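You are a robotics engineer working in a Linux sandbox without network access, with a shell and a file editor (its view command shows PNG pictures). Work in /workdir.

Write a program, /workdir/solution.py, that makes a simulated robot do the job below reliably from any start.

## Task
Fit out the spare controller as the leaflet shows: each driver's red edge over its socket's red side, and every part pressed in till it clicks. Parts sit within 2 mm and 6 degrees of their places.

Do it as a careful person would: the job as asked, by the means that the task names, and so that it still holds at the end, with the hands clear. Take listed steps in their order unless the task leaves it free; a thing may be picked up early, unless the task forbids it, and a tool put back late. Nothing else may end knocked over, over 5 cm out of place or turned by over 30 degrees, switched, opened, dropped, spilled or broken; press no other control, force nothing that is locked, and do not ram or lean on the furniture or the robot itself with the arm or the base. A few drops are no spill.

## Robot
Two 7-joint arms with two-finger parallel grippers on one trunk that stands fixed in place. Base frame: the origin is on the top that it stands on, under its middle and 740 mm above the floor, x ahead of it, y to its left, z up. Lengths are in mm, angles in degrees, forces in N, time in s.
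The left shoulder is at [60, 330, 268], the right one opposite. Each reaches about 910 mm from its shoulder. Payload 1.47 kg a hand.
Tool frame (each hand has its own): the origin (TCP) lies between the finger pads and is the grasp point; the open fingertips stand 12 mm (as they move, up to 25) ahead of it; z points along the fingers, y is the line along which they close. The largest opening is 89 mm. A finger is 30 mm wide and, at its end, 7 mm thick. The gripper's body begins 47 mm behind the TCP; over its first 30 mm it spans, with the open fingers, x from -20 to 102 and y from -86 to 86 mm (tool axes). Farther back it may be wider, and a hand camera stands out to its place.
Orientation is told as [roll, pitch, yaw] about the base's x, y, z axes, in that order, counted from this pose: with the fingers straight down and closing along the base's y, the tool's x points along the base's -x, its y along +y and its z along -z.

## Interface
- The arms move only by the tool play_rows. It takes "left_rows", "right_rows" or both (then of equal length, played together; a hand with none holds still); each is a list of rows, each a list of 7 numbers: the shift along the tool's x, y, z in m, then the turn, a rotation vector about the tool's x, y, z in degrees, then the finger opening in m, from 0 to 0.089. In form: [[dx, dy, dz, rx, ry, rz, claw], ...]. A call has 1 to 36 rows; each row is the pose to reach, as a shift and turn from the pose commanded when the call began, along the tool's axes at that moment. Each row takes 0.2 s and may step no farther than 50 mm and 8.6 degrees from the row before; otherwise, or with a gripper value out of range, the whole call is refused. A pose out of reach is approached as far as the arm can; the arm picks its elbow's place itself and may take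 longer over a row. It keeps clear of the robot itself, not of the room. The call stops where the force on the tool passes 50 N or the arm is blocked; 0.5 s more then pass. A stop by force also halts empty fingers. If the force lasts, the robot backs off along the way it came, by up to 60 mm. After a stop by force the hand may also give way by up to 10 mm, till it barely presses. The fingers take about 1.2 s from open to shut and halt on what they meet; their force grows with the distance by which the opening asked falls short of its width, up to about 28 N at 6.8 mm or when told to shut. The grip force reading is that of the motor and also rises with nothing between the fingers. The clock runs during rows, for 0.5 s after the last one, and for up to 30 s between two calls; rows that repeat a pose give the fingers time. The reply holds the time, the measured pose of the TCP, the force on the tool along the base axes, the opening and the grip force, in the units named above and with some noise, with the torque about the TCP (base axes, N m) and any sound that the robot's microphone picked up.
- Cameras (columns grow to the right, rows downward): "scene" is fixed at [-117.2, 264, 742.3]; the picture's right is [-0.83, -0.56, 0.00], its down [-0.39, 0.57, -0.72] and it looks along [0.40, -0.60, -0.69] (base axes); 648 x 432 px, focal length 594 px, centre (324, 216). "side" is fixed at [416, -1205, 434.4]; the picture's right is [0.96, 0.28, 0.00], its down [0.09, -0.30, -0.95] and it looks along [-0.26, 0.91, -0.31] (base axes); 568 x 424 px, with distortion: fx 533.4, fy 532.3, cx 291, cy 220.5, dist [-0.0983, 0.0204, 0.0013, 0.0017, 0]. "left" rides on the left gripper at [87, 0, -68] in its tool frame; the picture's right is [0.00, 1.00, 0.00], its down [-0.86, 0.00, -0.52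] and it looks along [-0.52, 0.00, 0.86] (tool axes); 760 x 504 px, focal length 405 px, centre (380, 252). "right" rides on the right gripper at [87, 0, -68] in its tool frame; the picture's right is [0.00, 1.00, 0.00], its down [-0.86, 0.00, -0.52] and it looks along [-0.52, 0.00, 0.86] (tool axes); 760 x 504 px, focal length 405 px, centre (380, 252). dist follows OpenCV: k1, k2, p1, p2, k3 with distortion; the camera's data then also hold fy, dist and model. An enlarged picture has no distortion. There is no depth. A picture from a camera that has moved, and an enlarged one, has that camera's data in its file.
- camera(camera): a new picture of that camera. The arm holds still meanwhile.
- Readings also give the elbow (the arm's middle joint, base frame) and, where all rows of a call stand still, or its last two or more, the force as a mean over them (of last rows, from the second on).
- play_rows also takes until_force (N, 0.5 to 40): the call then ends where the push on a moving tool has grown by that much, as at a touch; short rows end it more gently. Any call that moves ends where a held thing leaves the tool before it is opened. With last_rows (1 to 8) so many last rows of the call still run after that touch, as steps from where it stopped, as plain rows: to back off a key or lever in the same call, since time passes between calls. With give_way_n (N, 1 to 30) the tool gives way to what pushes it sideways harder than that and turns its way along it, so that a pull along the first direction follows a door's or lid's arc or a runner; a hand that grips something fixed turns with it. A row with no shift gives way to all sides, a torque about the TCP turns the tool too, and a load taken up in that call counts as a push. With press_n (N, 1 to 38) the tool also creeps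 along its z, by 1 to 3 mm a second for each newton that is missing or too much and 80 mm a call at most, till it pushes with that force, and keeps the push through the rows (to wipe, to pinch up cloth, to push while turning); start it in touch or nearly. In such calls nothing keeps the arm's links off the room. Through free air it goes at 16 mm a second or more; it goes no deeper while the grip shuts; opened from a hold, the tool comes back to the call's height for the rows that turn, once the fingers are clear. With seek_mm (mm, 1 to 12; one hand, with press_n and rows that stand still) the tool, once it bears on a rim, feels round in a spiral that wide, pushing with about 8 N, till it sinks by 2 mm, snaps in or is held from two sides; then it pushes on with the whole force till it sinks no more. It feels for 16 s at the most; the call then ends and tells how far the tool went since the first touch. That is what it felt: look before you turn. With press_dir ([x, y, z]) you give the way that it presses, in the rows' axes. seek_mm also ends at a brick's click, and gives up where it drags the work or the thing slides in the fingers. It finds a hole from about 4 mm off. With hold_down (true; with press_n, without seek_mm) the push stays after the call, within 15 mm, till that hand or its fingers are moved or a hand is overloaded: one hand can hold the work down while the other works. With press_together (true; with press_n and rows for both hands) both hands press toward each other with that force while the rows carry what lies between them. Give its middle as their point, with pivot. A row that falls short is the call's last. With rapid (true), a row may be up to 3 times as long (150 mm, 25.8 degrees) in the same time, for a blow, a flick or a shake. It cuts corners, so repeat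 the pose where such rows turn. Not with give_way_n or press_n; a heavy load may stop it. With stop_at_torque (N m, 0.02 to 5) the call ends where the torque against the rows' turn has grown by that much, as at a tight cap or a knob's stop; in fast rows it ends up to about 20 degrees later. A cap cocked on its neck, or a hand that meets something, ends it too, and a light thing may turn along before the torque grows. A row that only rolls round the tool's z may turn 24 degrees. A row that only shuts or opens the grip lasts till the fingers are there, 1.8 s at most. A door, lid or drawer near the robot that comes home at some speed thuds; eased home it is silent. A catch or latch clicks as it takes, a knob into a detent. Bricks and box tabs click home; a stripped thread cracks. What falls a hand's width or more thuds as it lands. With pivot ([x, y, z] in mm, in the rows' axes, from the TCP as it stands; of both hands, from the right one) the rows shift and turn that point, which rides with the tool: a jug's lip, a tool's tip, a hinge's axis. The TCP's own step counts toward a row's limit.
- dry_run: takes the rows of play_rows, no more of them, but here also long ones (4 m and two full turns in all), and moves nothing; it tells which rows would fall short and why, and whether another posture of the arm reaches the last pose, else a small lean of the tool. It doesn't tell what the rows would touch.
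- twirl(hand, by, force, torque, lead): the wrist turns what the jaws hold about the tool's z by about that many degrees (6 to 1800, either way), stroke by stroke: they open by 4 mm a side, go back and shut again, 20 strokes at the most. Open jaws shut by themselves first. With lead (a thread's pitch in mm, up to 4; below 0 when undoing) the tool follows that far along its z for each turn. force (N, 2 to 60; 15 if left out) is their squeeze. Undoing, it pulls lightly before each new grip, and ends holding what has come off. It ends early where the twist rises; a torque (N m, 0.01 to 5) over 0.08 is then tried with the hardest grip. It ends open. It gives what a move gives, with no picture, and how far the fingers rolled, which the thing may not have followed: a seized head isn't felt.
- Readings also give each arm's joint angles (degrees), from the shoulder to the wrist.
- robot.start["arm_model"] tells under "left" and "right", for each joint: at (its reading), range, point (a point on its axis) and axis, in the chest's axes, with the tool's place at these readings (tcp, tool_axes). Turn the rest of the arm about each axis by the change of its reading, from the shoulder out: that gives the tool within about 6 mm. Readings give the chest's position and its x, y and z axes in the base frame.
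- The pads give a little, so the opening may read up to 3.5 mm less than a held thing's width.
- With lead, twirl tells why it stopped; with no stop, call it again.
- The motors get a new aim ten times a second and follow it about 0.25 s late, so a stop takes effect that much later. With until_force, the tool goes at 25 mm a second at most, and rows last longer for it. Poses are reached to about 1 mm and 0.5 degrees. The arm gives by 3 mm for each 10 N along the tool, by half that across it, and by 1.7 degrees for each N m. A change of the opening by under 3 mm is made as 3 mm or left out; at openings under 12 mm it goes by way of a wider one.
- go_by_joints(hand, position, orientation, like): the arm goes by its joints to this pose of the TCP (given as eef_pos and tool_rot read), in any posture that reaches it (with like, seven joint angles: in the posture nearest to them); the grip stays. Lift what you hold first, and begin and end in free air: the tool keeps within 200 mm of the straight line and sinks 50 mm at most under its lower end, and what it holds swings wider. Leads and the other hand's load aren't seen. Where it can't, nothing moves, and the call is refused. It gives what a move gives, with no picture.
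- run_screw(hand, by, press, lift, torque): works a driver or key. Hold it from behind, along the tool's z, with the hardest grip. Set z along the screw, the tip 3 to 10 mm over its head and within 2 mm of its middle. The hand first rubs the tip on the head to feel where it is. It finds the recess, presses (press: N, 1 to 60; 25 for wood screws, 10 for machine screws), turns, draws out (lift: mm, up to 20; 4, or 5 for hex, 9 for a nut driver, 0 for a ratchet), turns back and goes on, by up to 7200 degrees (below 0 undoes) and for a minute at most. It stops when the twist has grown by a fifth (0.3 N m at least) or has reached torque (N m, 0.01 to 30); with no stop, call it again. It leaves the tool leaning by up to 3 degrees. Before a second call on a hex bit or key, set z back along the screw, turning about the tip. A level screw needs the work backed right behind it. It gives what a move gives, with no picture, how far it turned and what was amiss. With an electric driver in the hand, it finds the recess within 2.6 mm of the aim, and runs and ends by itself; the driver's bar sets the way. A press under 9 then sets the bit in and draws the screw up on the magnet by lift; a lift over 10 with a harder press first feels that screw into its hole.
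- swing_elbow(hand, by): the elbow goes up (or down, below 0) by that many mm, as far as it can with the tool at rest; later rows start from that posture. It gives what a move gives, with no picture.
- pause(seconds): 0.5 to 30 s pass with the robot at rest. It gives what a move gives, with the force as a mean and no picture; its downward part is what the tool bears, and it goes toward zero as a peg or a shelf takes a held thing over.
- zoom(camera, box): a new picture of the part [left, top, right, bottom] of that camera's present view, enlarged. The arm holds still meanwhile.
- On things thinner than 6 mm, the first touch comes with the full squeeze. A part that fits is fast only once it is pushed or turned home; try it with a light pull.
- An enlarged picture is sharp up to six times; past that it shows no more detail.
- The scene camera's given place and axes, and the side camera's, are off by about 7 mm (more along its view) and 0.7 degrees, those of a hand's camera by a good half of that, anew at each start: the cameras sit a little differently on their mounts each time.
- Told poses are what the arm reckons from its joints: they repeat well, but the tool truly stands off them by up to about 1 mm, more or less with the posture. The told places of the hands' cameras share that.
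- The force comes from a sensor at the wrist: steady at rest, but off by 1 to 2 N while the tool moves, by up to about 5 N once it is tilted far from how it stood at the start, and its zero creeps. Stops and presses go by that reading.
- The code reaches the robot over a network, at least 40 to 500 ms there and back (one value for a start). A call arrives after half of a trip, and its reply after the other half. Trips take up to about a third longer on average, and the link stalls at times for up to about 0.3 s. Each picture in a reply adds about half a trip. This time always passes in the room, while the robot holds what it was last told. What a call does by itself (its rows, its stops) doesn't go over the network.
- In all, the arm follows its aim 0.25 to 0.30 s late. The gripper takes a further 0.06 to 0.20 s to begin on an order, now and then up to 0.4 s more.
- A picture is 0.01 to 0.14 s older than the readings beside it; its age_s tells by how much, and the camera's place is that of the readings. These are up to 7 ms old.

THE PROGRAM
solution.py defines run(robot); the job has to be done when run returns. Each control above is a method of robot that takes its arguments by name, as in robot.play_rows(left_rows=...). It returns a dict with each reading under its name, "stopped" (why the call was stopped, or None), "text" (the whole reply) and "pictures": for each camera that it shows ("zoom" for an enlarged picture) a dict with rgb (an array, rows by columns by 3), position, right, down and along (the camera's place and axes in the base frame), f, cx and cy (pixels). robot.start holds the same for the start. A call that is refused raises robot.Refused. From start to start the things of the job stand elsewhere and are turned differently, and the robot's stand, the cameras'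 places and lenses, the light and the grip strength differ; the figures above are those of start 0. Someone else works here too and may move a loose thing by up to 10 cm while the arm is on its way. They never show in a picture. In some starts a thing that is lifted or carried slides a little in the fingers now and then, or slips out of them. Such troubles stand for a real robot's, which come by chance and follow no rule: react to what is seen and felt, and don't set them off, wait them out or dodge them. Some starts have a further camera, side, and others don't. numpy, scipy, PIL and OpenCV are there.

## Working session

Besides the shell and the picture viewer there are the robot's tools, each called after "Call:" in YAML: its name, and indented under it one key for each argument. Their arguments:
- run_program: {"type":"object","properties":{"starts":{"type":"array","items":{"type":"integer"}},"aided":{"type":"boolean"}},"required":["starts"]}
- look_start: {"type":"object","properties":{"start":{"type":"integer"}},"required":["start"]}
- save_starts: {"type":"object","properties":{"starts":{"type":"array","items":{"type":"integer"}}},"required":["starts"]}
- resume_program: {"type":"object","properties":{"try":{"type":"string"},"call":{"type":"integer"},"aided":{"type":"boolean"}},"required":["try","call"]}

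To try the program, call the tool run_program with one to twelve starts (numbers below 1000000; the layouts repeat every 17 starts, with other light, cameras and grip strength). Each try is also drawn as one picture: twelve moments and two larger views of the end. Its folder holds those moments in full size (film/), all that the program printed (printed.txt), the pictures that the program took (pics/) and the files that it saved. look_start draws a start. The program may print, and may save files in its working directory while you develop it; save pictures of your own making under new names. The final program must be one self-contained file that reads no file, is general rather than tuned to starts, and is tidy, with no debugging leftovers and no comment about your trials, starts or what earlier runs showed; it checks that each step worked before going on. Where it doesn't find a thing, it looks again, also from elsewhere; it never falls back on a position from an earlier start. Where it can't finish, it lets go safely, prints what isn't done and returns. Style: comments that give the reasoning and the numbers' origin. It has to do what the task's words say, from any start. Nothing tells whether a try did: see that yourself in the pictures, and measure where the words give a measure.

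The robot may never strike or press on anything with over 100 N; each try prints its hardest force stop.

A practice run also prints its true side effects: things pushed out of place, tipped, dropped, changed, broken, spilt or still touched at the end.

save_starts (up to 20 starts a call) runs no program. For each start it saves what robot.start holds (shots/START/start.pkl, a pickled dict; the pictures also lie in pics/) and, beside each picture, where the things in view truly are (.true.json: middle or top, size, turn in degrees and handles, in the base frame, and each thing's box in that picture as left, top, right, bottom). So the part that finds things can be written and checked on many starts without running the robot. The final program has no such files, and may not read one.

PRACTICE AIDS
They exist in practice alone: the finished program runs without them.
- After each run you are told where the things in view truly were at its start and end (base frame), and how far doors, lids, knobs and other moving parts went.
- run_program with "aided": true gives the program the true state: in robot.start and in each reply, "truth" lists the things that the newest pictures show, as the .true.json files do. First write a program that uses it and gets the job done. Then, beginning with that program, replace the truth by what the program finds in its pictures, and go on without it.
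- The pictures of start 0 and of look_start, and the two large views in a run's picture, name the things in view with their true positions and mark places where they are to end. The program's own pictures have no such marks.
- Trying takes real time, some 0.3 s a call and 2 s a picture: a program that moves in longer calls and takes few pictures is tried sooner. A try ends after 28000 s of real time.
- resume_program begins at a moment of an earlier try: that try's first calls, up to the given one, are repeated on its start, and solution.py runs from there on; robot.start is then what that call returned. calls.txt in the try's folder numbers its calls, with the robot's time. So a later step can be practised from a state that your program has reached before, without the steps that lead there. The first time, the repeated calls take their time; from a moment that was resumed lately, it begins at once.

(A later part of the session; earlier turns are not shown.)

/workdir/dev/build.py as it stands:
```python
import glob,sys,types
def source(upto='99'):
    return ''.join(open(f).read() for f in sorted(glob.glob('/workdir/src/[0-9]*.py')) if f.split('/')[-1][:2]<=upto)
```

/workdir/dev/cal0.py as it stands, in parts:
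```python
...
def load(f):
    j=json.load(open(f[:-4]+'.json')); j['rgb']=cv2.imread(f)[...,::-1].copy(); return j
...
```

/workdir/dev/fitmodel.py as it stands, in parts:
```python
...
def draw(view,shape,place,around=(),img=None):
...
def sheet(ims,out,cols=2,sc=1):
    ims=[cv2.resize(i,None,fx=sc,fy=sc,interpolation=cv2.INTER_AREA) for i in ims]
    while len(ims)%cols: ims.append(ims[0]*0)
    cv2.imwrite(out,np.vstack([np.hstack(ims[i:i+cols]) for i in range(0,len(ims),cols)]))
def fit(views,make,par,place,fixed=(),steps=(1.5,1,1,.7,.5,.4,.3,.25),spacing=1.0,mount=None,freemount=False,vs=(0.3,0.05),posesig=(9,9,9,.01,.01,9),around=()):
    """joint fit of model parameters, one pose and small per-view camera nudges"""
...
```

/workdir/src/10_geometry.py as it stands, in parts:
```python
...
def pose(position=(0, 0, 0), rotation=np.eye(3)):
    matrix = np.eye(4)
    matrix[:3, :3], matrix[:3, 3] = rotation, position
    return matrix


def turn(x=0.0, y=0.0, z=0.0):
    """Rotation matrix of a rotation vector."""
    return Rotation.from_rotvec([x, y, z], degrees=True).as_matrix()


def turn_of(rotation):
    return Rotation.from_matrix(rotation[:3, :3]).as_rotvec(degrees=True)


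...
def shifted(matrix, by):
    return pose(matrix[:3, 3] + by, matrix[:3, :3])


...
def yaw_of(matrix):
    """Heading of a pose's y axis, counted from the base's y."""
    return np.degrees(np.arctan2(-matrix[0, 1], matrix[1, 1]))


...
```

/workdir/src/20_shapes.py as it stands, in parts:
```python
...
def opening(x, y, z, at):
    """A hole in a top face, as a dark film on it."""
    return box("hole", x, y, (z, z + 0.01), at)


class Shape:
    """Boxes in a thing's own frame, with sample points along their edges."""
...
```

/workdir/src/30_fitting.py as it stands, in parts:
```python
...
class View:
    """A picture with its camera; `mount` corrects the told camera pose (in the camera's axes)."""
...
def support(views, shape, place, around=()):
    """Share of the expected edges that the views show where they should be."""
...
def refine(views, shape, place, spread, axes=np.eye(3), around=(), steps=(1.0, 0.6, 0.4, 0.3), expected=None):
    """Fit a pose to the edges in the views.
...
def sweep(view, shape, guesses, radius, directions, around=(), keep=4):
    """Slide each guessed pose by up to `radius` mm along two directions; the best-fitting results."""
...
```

View /workdir/pics/m1.png

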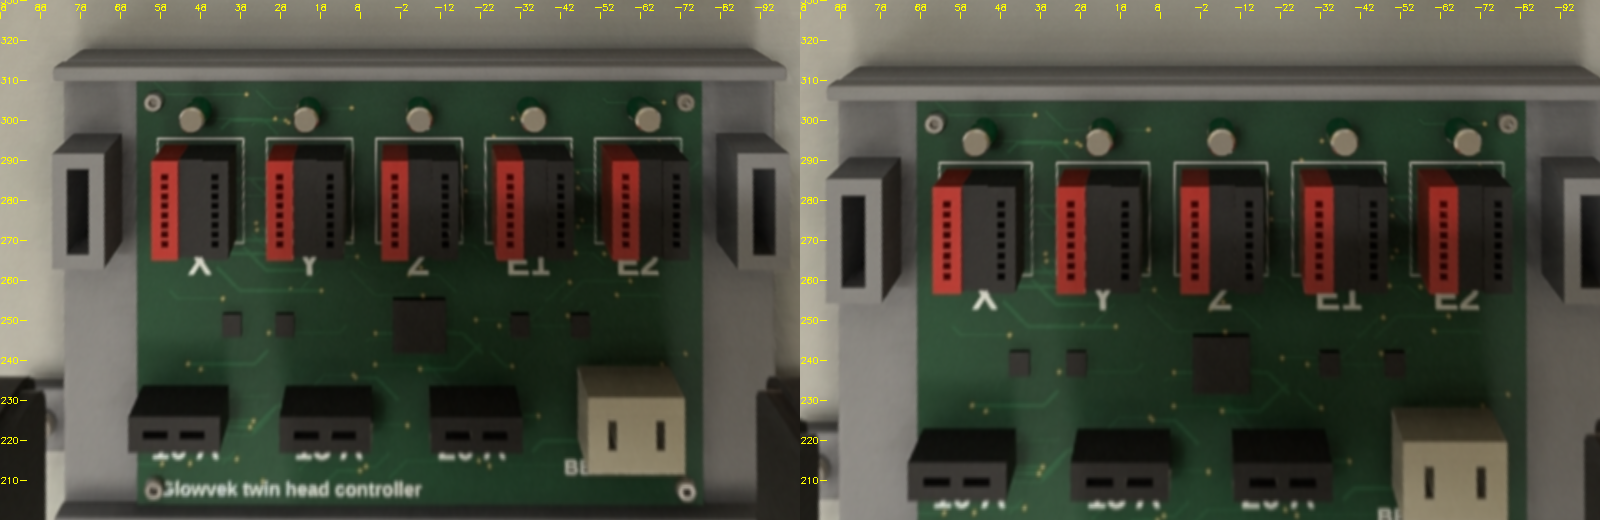

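```bash
cd /workdir; cat > dev/m_board.py <<'E'
exec(open('/workdir/dev/fitmodel.py').read())
M=np.array([-1.4,2.1,2.6,.156,.49,.07])
def make(p):
    g=lambda k:p[k]; b=[]
    z=-p['h']
    b.append(box('green',p['px'],p['py'],(z-1.6,z),(p['pc'],0)))
    for k in range(-2,3):
        y=k*p['pitch']
        for s,c in ((1,'red'),(-1,'black')):
            b.append(box(c,p['sx'],p['sy'],(z,0),(0,y+s*p['row'])))
            for j in range(8): b.append(opening(p['hx'],p['hy'],0,((j-3.5)*p['hp'],y+s*p['row'])))
        b.append(box('black',p['sx'],2*p['row']-p['sy'],(z,-p['mid']),(0,y)))
    for k in range(3):
        y=p['fy%d'%k]
        b.append(box('black',p['fw'],p['fl'],(z,p['fz']),(p['fx'],y)))
        for s in (-1,1): b.append(opening(p['fsw'],p['fsl'],p['fz'],(p['fx'],y+s*p['fs'])))
    b.append(box('cream',p['rw'],p['rl'],(z,p['rz']),(p['rx'],p['ry'])))
    for s in (-1,1):
        b.append(opening(p['rsw'],p['rsl'],p['rz'],(p['rx'],p['ry']+s*p['rs'])))
        b.append(box('grey',p['bw'],p['bl'],(-p['tray'],p['bz']),(p['bx'],s*p['by'])))
        b.append(opening(p['bsw'],p['bsl'],p['bz'],(p['bx'],s*p['by'])))
    return b
par=dict(h=10,px=114,py=150,pc=-29,pitch=29,sx=25,sy=6.7,row=6.35,hx=1.9,hy=1.9,hp=2.4,mid=0.3,fy0=61,fy1=23.4,fy2=-14.3,fw=9,fl=23,fz=0,fx=-56,fsw=2.2,fsl=6.2,fs=4.7,rw=19,rl=24,rz=0,rx=-56,ry=-54,rsw=7.5,rsl=2,rs=6,bw=29,bl=12.5,tray=16,bz=0,bx=0,by=85.7,bsw=21.5,bsl=5.5)
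V=[View(s[1],M) for s in S if s[0]=='board']
p,sh,T,M,nv=fit(V,make,par,pose([277.4,-304.8,19.8]),mount=M,freemount=True,spacing=2.0,steps=(.8,.8,.8,.7,.6,.5,.4,.3,.3,.25))
print(nv[:,:3].std(0),nv[:,3:].std(0)); pickle.dump((p,T,M),open('dev/board.pkl','wb'))
sheet([draw(V[i],sh,T) for i in (1,11,12,13)],'pics/m1.png')
E
time python3 dev/m_board.py
```

```text
rms 0.041712046233402716 pose [ 277.29 -304.93   19.56] [ 0.01  0.   -0.04] mount [-0.33  2.34  2.92  0.28  0.16  0.08]
{'h': 10.39, 'px': 114.76, 'py': 151.01, 'pc': -28.96, 'pitch': 28.85, 'sx': 24.74, 'sy': 6.63, 'row': 6.31, 'hx': 1.52, 'hy': 1.81, 'hp': 2.39, 'mid': -0.0, 'fy0': 61.68, 'fy1': 23.88, 'fy2': -13.93, 'fw': 9.03, 'fl': 22.89, 'fz': 0.38, 'fx': -55.73, 'fsw': 2.07, 'fsl': 6.29, 'fs': 4.62, 'rw': 19.06, 'rl': 24.01, 'rz': 0.41, 'rx': -55.73, 'ry': -53.71, 'rsw': 7.45, 'rsl': 2.1, 'rs': 5.97, 'bw': 28.86, 'bl': 13.04, 'tray': 15.63, 'bz': 0.45, 'bx': 0.0, 'by': 85.55, 'bsw': 21.47, 'bsl': 5.59}
[0.11 0.07 0.06] [0.02 0.01 0.01]
real	0m4.702s
user	0m6.337s
sys	0m0.247s
```

View /workdir/pics/m1.png

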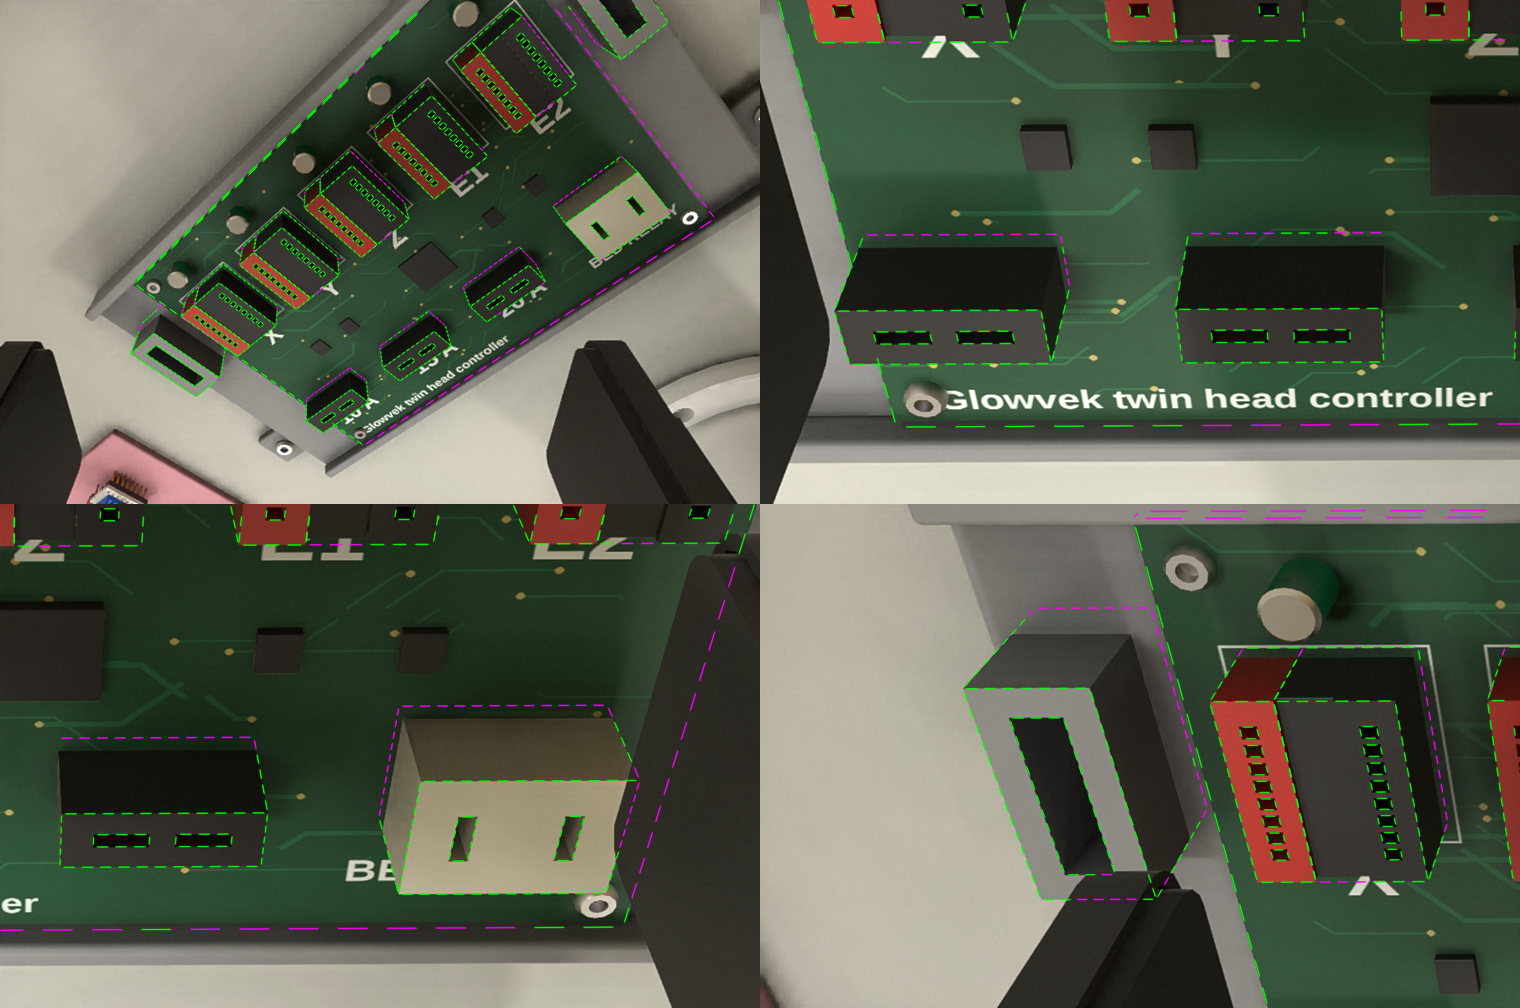

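```bash
cd /workdir
cat > dev/m_board2.py <<'E'
src=open('/workdir/dev/m_board.py').read().split('V=[View')[0]; exec(src)
par,T,M=pickle.load(open('dev/board.pkl','rb')); par={k:v*29/par['pitch'] for k,v in par.items()}; par.update(h=8.5,tray=12,px=112,py=150)
V=[View(s[1],M) for s in S if s[0]=='board']
p,sh,T,M,nv=fit(V,make,par,shifted(T,[0,0,-.5]),fixed=['pitch'],mount=M,freemount=True,spacing=2.0,steps=(1,.8,.8,.7,.6,.5,.4,.3,.3,.25))
print(nv[:,:3].std(0),nv[:,3:].std(0)); pickle.dump((p,T,M),open('dev/board2.pkl','wb'))
def drv(p):
    b=[]; h=p['hz']; t=h+p['pt']
    b.append(box('white',p['L'],p['W']-p['rw'],(h,t),(0,-p['rw']/2)))
    b.append(box('red',p['L'],p['rw'],(h,t),(0,p['W']/2-p['rw']/2)))
    for s,c in ((1,'red'),(-1,'black')):
        b.append(box(c,p['hl'],p['hw'],(0,h),(0,s*p['hy'])))
        for j in range(8): b.append(box('brass',p['pw'],p['pw'],(-p['pl'],0),((j-3.5)*p['hp'],s*p['row'])))
    b.append(box(COL,p['sl'],p['sw'],(t,p['sb'])))
    for j in range(6): b.append(box(COL,p['ft'],p['sw'],(p['sb'],p['top']),((j-2.5)/5*(p['sl']-p['ft']),0)))
    return b
par=dict(hz=2.5,pt=1.6,L=20.3,W=15.4,rw=2.6,hl=20.3,hw=2.8,hy=6.35,pw=.7,pl=6,hp=2.4,row=6.35,sl=15,sw=10,sb=6.1,ft=1.0,top=17)
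MAT=Shape([box('pink',400,400,(-1,4))]),pose([200,-130,0])
ims=[]
for COL,at in (('blue',[240.6,-130,10]),('gold',[189,-130,10])):
    V=[View(s[1],M) for s in S if s[0]==COL]
    g=sweep(V[2],Shape(drv(par)),[pose(at,turn(z=a)) for a in (-3,0,3)],3,np.eye(3)[:2],[MAT]); print(g[0][:3,3],yaw_of(g[0]))
    p,sh,T,_,nv=fit(V,drv,par,g[0],fixed=['hp'],mount=M,steps=(1.2,1,.8,.7,.6,.5,.4,.3,.3,.25),around=[MAT],vs=(.5,.05))
    print(nv[:,:3].std(0)); ims+=[draw(V[i],sh,T,[MAT]) for i in (1,-1)]; par=p
sheet(ims,'pics/m1.png')
E
time python3 dev/m_board2.py
```

```text
rms 0.03831456299104705 pose [ 277.21 -304.96   19.86] [ 0.01 -0.   -0.09] mount [-0.25  2.4   1.83  0.25  0.13  0.11]
{'h': 8.42, 'px': 114.56, 'py': 149.87, 'pc': -28.3, 'pitch': 29.0, 'sx': 24.88, 'sy': 6.66, 'row': 6.34, 'hx': 1.53, 'hy': 1.82, 'hp': 2.41, 'mid': -0.0, 'fy0': 61.99, 'fy1': 24.0, 'fy2': -14.0, 'fw': 9.08, 'fl': 23.01, 'fz': 0.45, 'fx': -55.99, 'fsw': 2.07, 'fsl': 6.32, 'fs': 4.65, 'rw': 19.16, 'rl': 24.15, 'rz': 0.5, 'rx': -55.97, 'ry': -53.97, 'rsw': 7.48, 'rsl': 2.11, 'rs': 6.0, 'bw': 29.01, 'bl': 13.11, 'tray': 13.98, 'bz': 0.5, 'bx': 0.04, 'by': 85.97, 'bsw': 21.59, 'bsl': 5.62}
[0.1  0.1  0.08] [0.02 0.01 0.02]
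[ 241.7  -130.29   10.  ] -0.0
rms 0.024783642387006095 pose [ 241.74 -130.21   10.03] [ 0.   -0.    0.35] mount [-0.25  2.4   1.83  0.25  0.13  0.11]
{'hz': 2.48, 'pt': 1.52, 'L': 20.42, 'W': 15.67, 'rw': 2.68, 'hl': 20.09, 'hw': 2.95, 'hy': 6.34, 'pw': 0.68, 'pl': 6.09, 'hp': 2.4, 'row': 6.32, 'sl': 14.89, 'sw': 9.87, 'sb': 6.01, 'ft': 1.06, 'top': 16.8}
[0.23 0.2  0.16]
[ 190.3  -130.57   10.  ] -0.0
rms 0.028791575552662697 pose [ 189.64 -130.59    9.7 ] [ 0.   -0.    0.37] mount [-0.25  2.4   1.83  0.25  0.13  0.11]
{'hz': 2.5, 'pt': 1.54, 'L': 20.43, 'W': 15.68, 'rw': 2.67, 'hl': 20.1, 'hw': 2.93, 'hy': 6.36, 'pw': 0.68, 'pl': 6.09, 'hp': 2.4, 'row': 6.32, 'sl': 14.88, 'sw': 9.91, 'sb': 6.04, 'ft': 1.02, 'top': 16.87}
[0.09 0.16 0.12]
real	0m6.136s
user	0m8.906s
sys	0m0.248s
```

View /workdir/pics/m1.png

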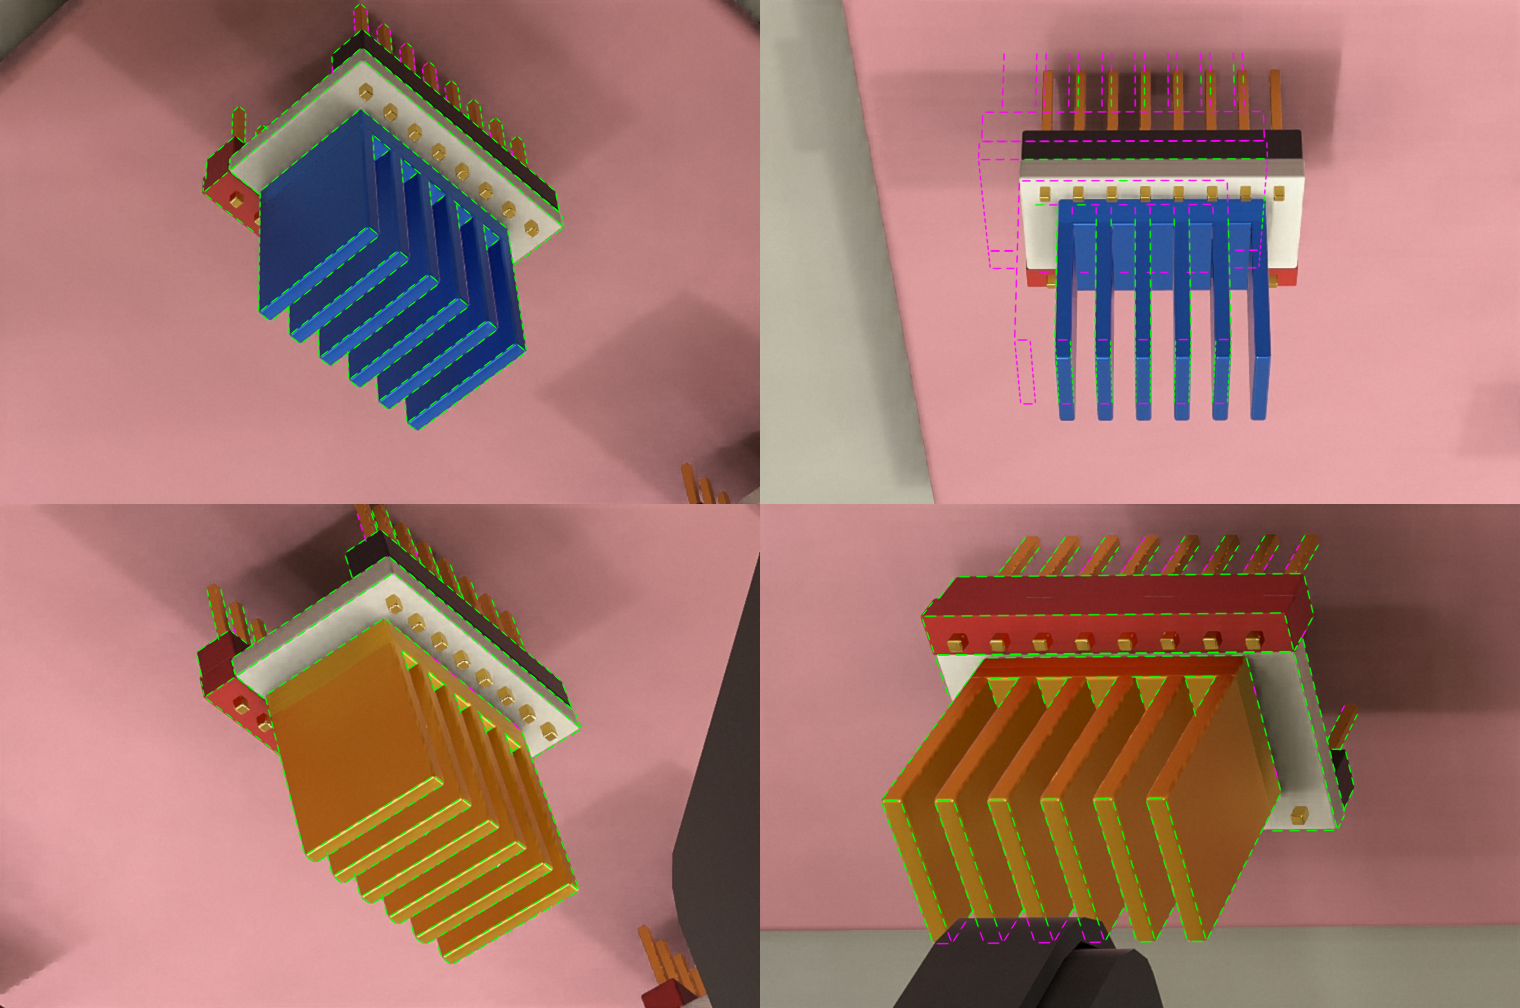

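```bash
cd /workdir; cat > src/25_models.py <<'E'
SOCKET_PITCH = 29.0
PIN_ROWS, PIN_PITCH = 6.35, 2.4
BOARD_LEVEL = 20.0  # the sockets' tops above the table


def board_boxes():
    """Origin: the top of the middle driver socket; y runs toward socket X, the red sides' way."""
    pcb = -8.45
    boxes = [box("green", 114, 150, (pcb - 0.01, pcb), (-28, 0))]
    for y in np.arange(-2, 3) * SOCKET_PITCH:
        boxes.append(box("black", 24.9, 6.1, (pcb, 0), (0, y)))
        for side, paint in ((1, "red"), (-1, "black")):
            boxes.append(box(paint, 24.9, 6.65, (pcb, 0), (0, y + side * PIN_ROWS)))
            boxes += [opening(1.53, 1.82, 0, (x, y + side * PIN_ROWS)) for x in (np.arange(8) - 3.5) * PIN_PITCH]
    for y in (62, 24, -14):
        boxes.append(box("black", 9.1, 23, (pcb, 0.5), (-56, y)))
        boxes += [opening(2.1, 6.3, 0.5, (-56, y + side * 4.65)) for side in (-1, 1)]
    boxes.append(box("cream", 19.1, 24.1, (pcb, 0.5), (-56, -54)))
    for side in (-1, 1):
        boxes.append(opening(7.5, 2.1, 0.5, (-56, -54 + side * 6)))
        boxes.append(box("grey", 29, 13.1, (-14, 0.5), (0, side * 86)))
        boxes.append(opening(21.6, 5.6, 0.5, (0, side * 86)))
    return boxes


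# A loose part's origin is the middle of the face it sits on when home; its axes are then the board's.

def driver_boxes(paint):
    boxes = [box("white", 20.4, 13, (2.5, 4.05), (0, -1.35)), box("red", 20.4, 2.7, (2.5, 4.05), (0, 6.5)),
             box(paint, 14.9, 9.9, (4.05, 6.0))]
    boxes += [box(paint, 1.04, 9.9, (6.0, 16.85), (x, 0)) for x in np.linspace(-6.93, 6.93, 6)]
    for side, header in ((1, "red"), (-1, "black")):
        boxes.append(box(header, 20.1, 2.94, (0, 2.5), (0, side * PIN_ROWS)))
        boxes += [box("brass", 0.68, 0.68, (-6.05, 0), (x, side * PIN_ROWS)) for x in (np.arange(8) - 3.5) * PIN_PITCH]
    return boxes


E
cat > dev/m_parts.py <<'E'
exec(open('/workdir/dev/fitmodel.py').read())
M=pickle.load(open('dev/board2.pkl','rb'))[2]
MAT=Shape([box('pink',400,400,(-1,4))]),pose([200,-130,0])
sh=Shape(driver_boxes('blue'))
for s in S:
    if s[0]!='blue': continue
    v=View(s[1],M); g=sweep(v,sh,[pose([241,-130,10],turn(z=a)) for a in (0,)],4,np.eye(3)[:2],[MAT])
    T=refine([v],sh,g[0],[3,3,.01,.01,.01,3],around=[MAT]); T2=refine([v],sh,T,[3,3,3,1,1,3],around=[MAT])
    print(s[2],s[3],T[:3,3],round(yaw_of(T),2),round(support([v],sh,T,[MAT]),2),'free',T2[:3,3],turn_of(T2))
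ST=Shape([box('stand',400,400,(-1,13))]),pose([280,-470,0])
def fuse(p): return [box(COL,p['t'],p['l'],(0,p['h'])),box(COL,p['ct'],p['cl'],(p['h'],p['top']))]
def relay(p): return [box('black',p['t'],p['l'],(0,p['top']))]
ims=[]
for COL,at,mk,par in (('red',[283,-473,13],fuse,dict(t=4,l=18,h=10,ct=5,cl=19,top=12)),('yellow',[239,-458,13],fuse,dict(t=4,l=18,h=10,ct=5,cl=19,top=12)),('relay',[326,-487,13],relay,dict(t=16,l=22,top=25))):
    V=[View(s[1],M) for s in S if s[0]==COL]
    g=sweep(V[1],Shape(mk(par)),[pose(at,turn(z=a)) for a in (-18,)],3,np.eye(3)[:2],[ST]); print(g[0][:3,3],yaw_of(g[0]))
    p,sh,T,_,nv=fit(V,mk,par,g[0],mount=M,steps=(1.2,1,.8,.7,.6,.5,.4,.3,.3,.25),around=[ST],vs=(.3,.05))
    ims+=[draw(V[i],sh,T,[ST]) for i in (0,2)]
def bridge(p):
    b=[box('orange',p['w'],p['l'],(p['d0'],p['d1'])),box('black',p['f'],p['f'],(p['d1'],p['top']))]
    for s in (-1,1):
        b+=[box('orange',p['lw'],p['lt'],(0,p['d0']),(0,s*p['ly'])),box('orange',p['tw'],p['tt'],(-p['tl'],0),(0,s*86))]
    return b
par=dict(w=42,l=184,d0=23.5,d1=26.5,f=40,top=36.5,lw=28,lt=8,ly=86,tw=20,tt=4,tl=8)
V=[View(s[1],M) for s in S if s[0]=='bridge']
p,sh,T,_,nv=fit(V,bridge,par,pose([391,-396,8],turn(z=-1)),mount=M,steps=(2,2,2,1.5,1.2,1,.8,.7,.6,.5,.4,.3,.3,.25),vs=(.7,.05),spacing=2)
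ims+=[draw(V[i],sh,T) for i in (5,6)]
sheet(ims,'pics/m1.png',3,.8)
E
time python3 dev/m_parts.py
```

```text
[250.2, -130.1, 60.2] [0.1, 0.1, 90.1] [ 241.8  -130.43   10.  ] 0.41 0.91 free [ 241.85 -130.47   10.07] [ 0.11 -0.17  0.27]
[250.0, -129.9, 60.5] [0.1, 0.2, 135.0] [ 241.76 -130.32   10.  ] 0.36 0.91 free [ 241.57 -130.16    9.66] [ 0.08 -0.05  0.38]
[250.1, -130.0, 60.3] [0.1, 0.0, 180.0] [ 241.68 -130.35   10.  ] 0.26 0.95 free [ 241.67 -130.32   10.  ] [0.21 0.02 0.17]
[249.8, -129.8, 60.5] [0.2, 0.1, -135.1] [ 241.41 -130.43   10.  ] 0.34 0.94 free [ 241.4  -130.46    9.91] [ 0.   -0.22  0.44]
[249.9, -129.5, 60.0] [0.0, -0.1, -90.1] [ 241.58 -129.86   10.  ] 0.38 0.95 free [ 241.57 -130.09    9.66] [ 0.07 -0.1   0.46]
[290.0, -130.0, 69.8] [0.0, -25.0, -180.0] [ 242.2  -129.76   10.  ] 0.15 0.87 free [ 241.45 -129.73    9.62] [ 0.13 -0.1   0.08]
[241.4, -179.9, 80.0] [-0.1, -25.2, 90.1] [ 239.52 -127.3    10.  ] 0.46 0.82 free [ 239.51 -128.14   10.6 ] [0.55 0.11 0.57]
[ 283.89 -470.58   13.  ] -18.0
rms 0.02772898296858093 pose [ 283.28 -470.49   12.1 ] [  0.     0.   -17.99] mount [-0.25  2.4   1.83  0.25  0.13  0.11]
{'t': 3.84, 'l': 18.29, 'h': 10.24, 'ct': 5.34, 'cl': 18.95, 'top': 11.66}
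[ 240.84 -456.51   13.  ] -18.0
rms 0.024096199374896016 pose [ 239.64 -456.15   12.14] [  0.     0.   -17.96] mount [-0.25  2.4   1.83  0.25  0.13  0.11]
{'t': 3.66, 'l': 18.38, 'h': 10.28, 'ct': 5.31, 'cl': 19.02, 'top': 11.63}
[ 327.37 -485.05   13.  ] -18.0
rms 0.031666564230498934 pose [ 326.91 -484.71   12.28] [  0.    -0.   -18.16] mount [-0.25  2.4   1.83  0.25  0.13  0.11]
{'t': 15.8, 'l': 20.99, 'top': 24.92}
rms 0.06398160642046204 pose [ 391.08 -395.16    6.7 ] [ 0.01 -0.   -1.2 ] mount [-0.25  2.4   1.83  0.25  0.13  0.11]
{'w': 42.07, 'l': 184.08, 'd0': 23.04, 'd1': 24.78, 'f': 39.92, 'top': 36.75, 'lw': 27.75, 'lt': 6.76, 'ly': 86.16, 'tw': 19.8, 'tt': 4.81, 'tl': 6.49}
real	0m2.221s
user	0m2.966s
sys	0m0.246s
```

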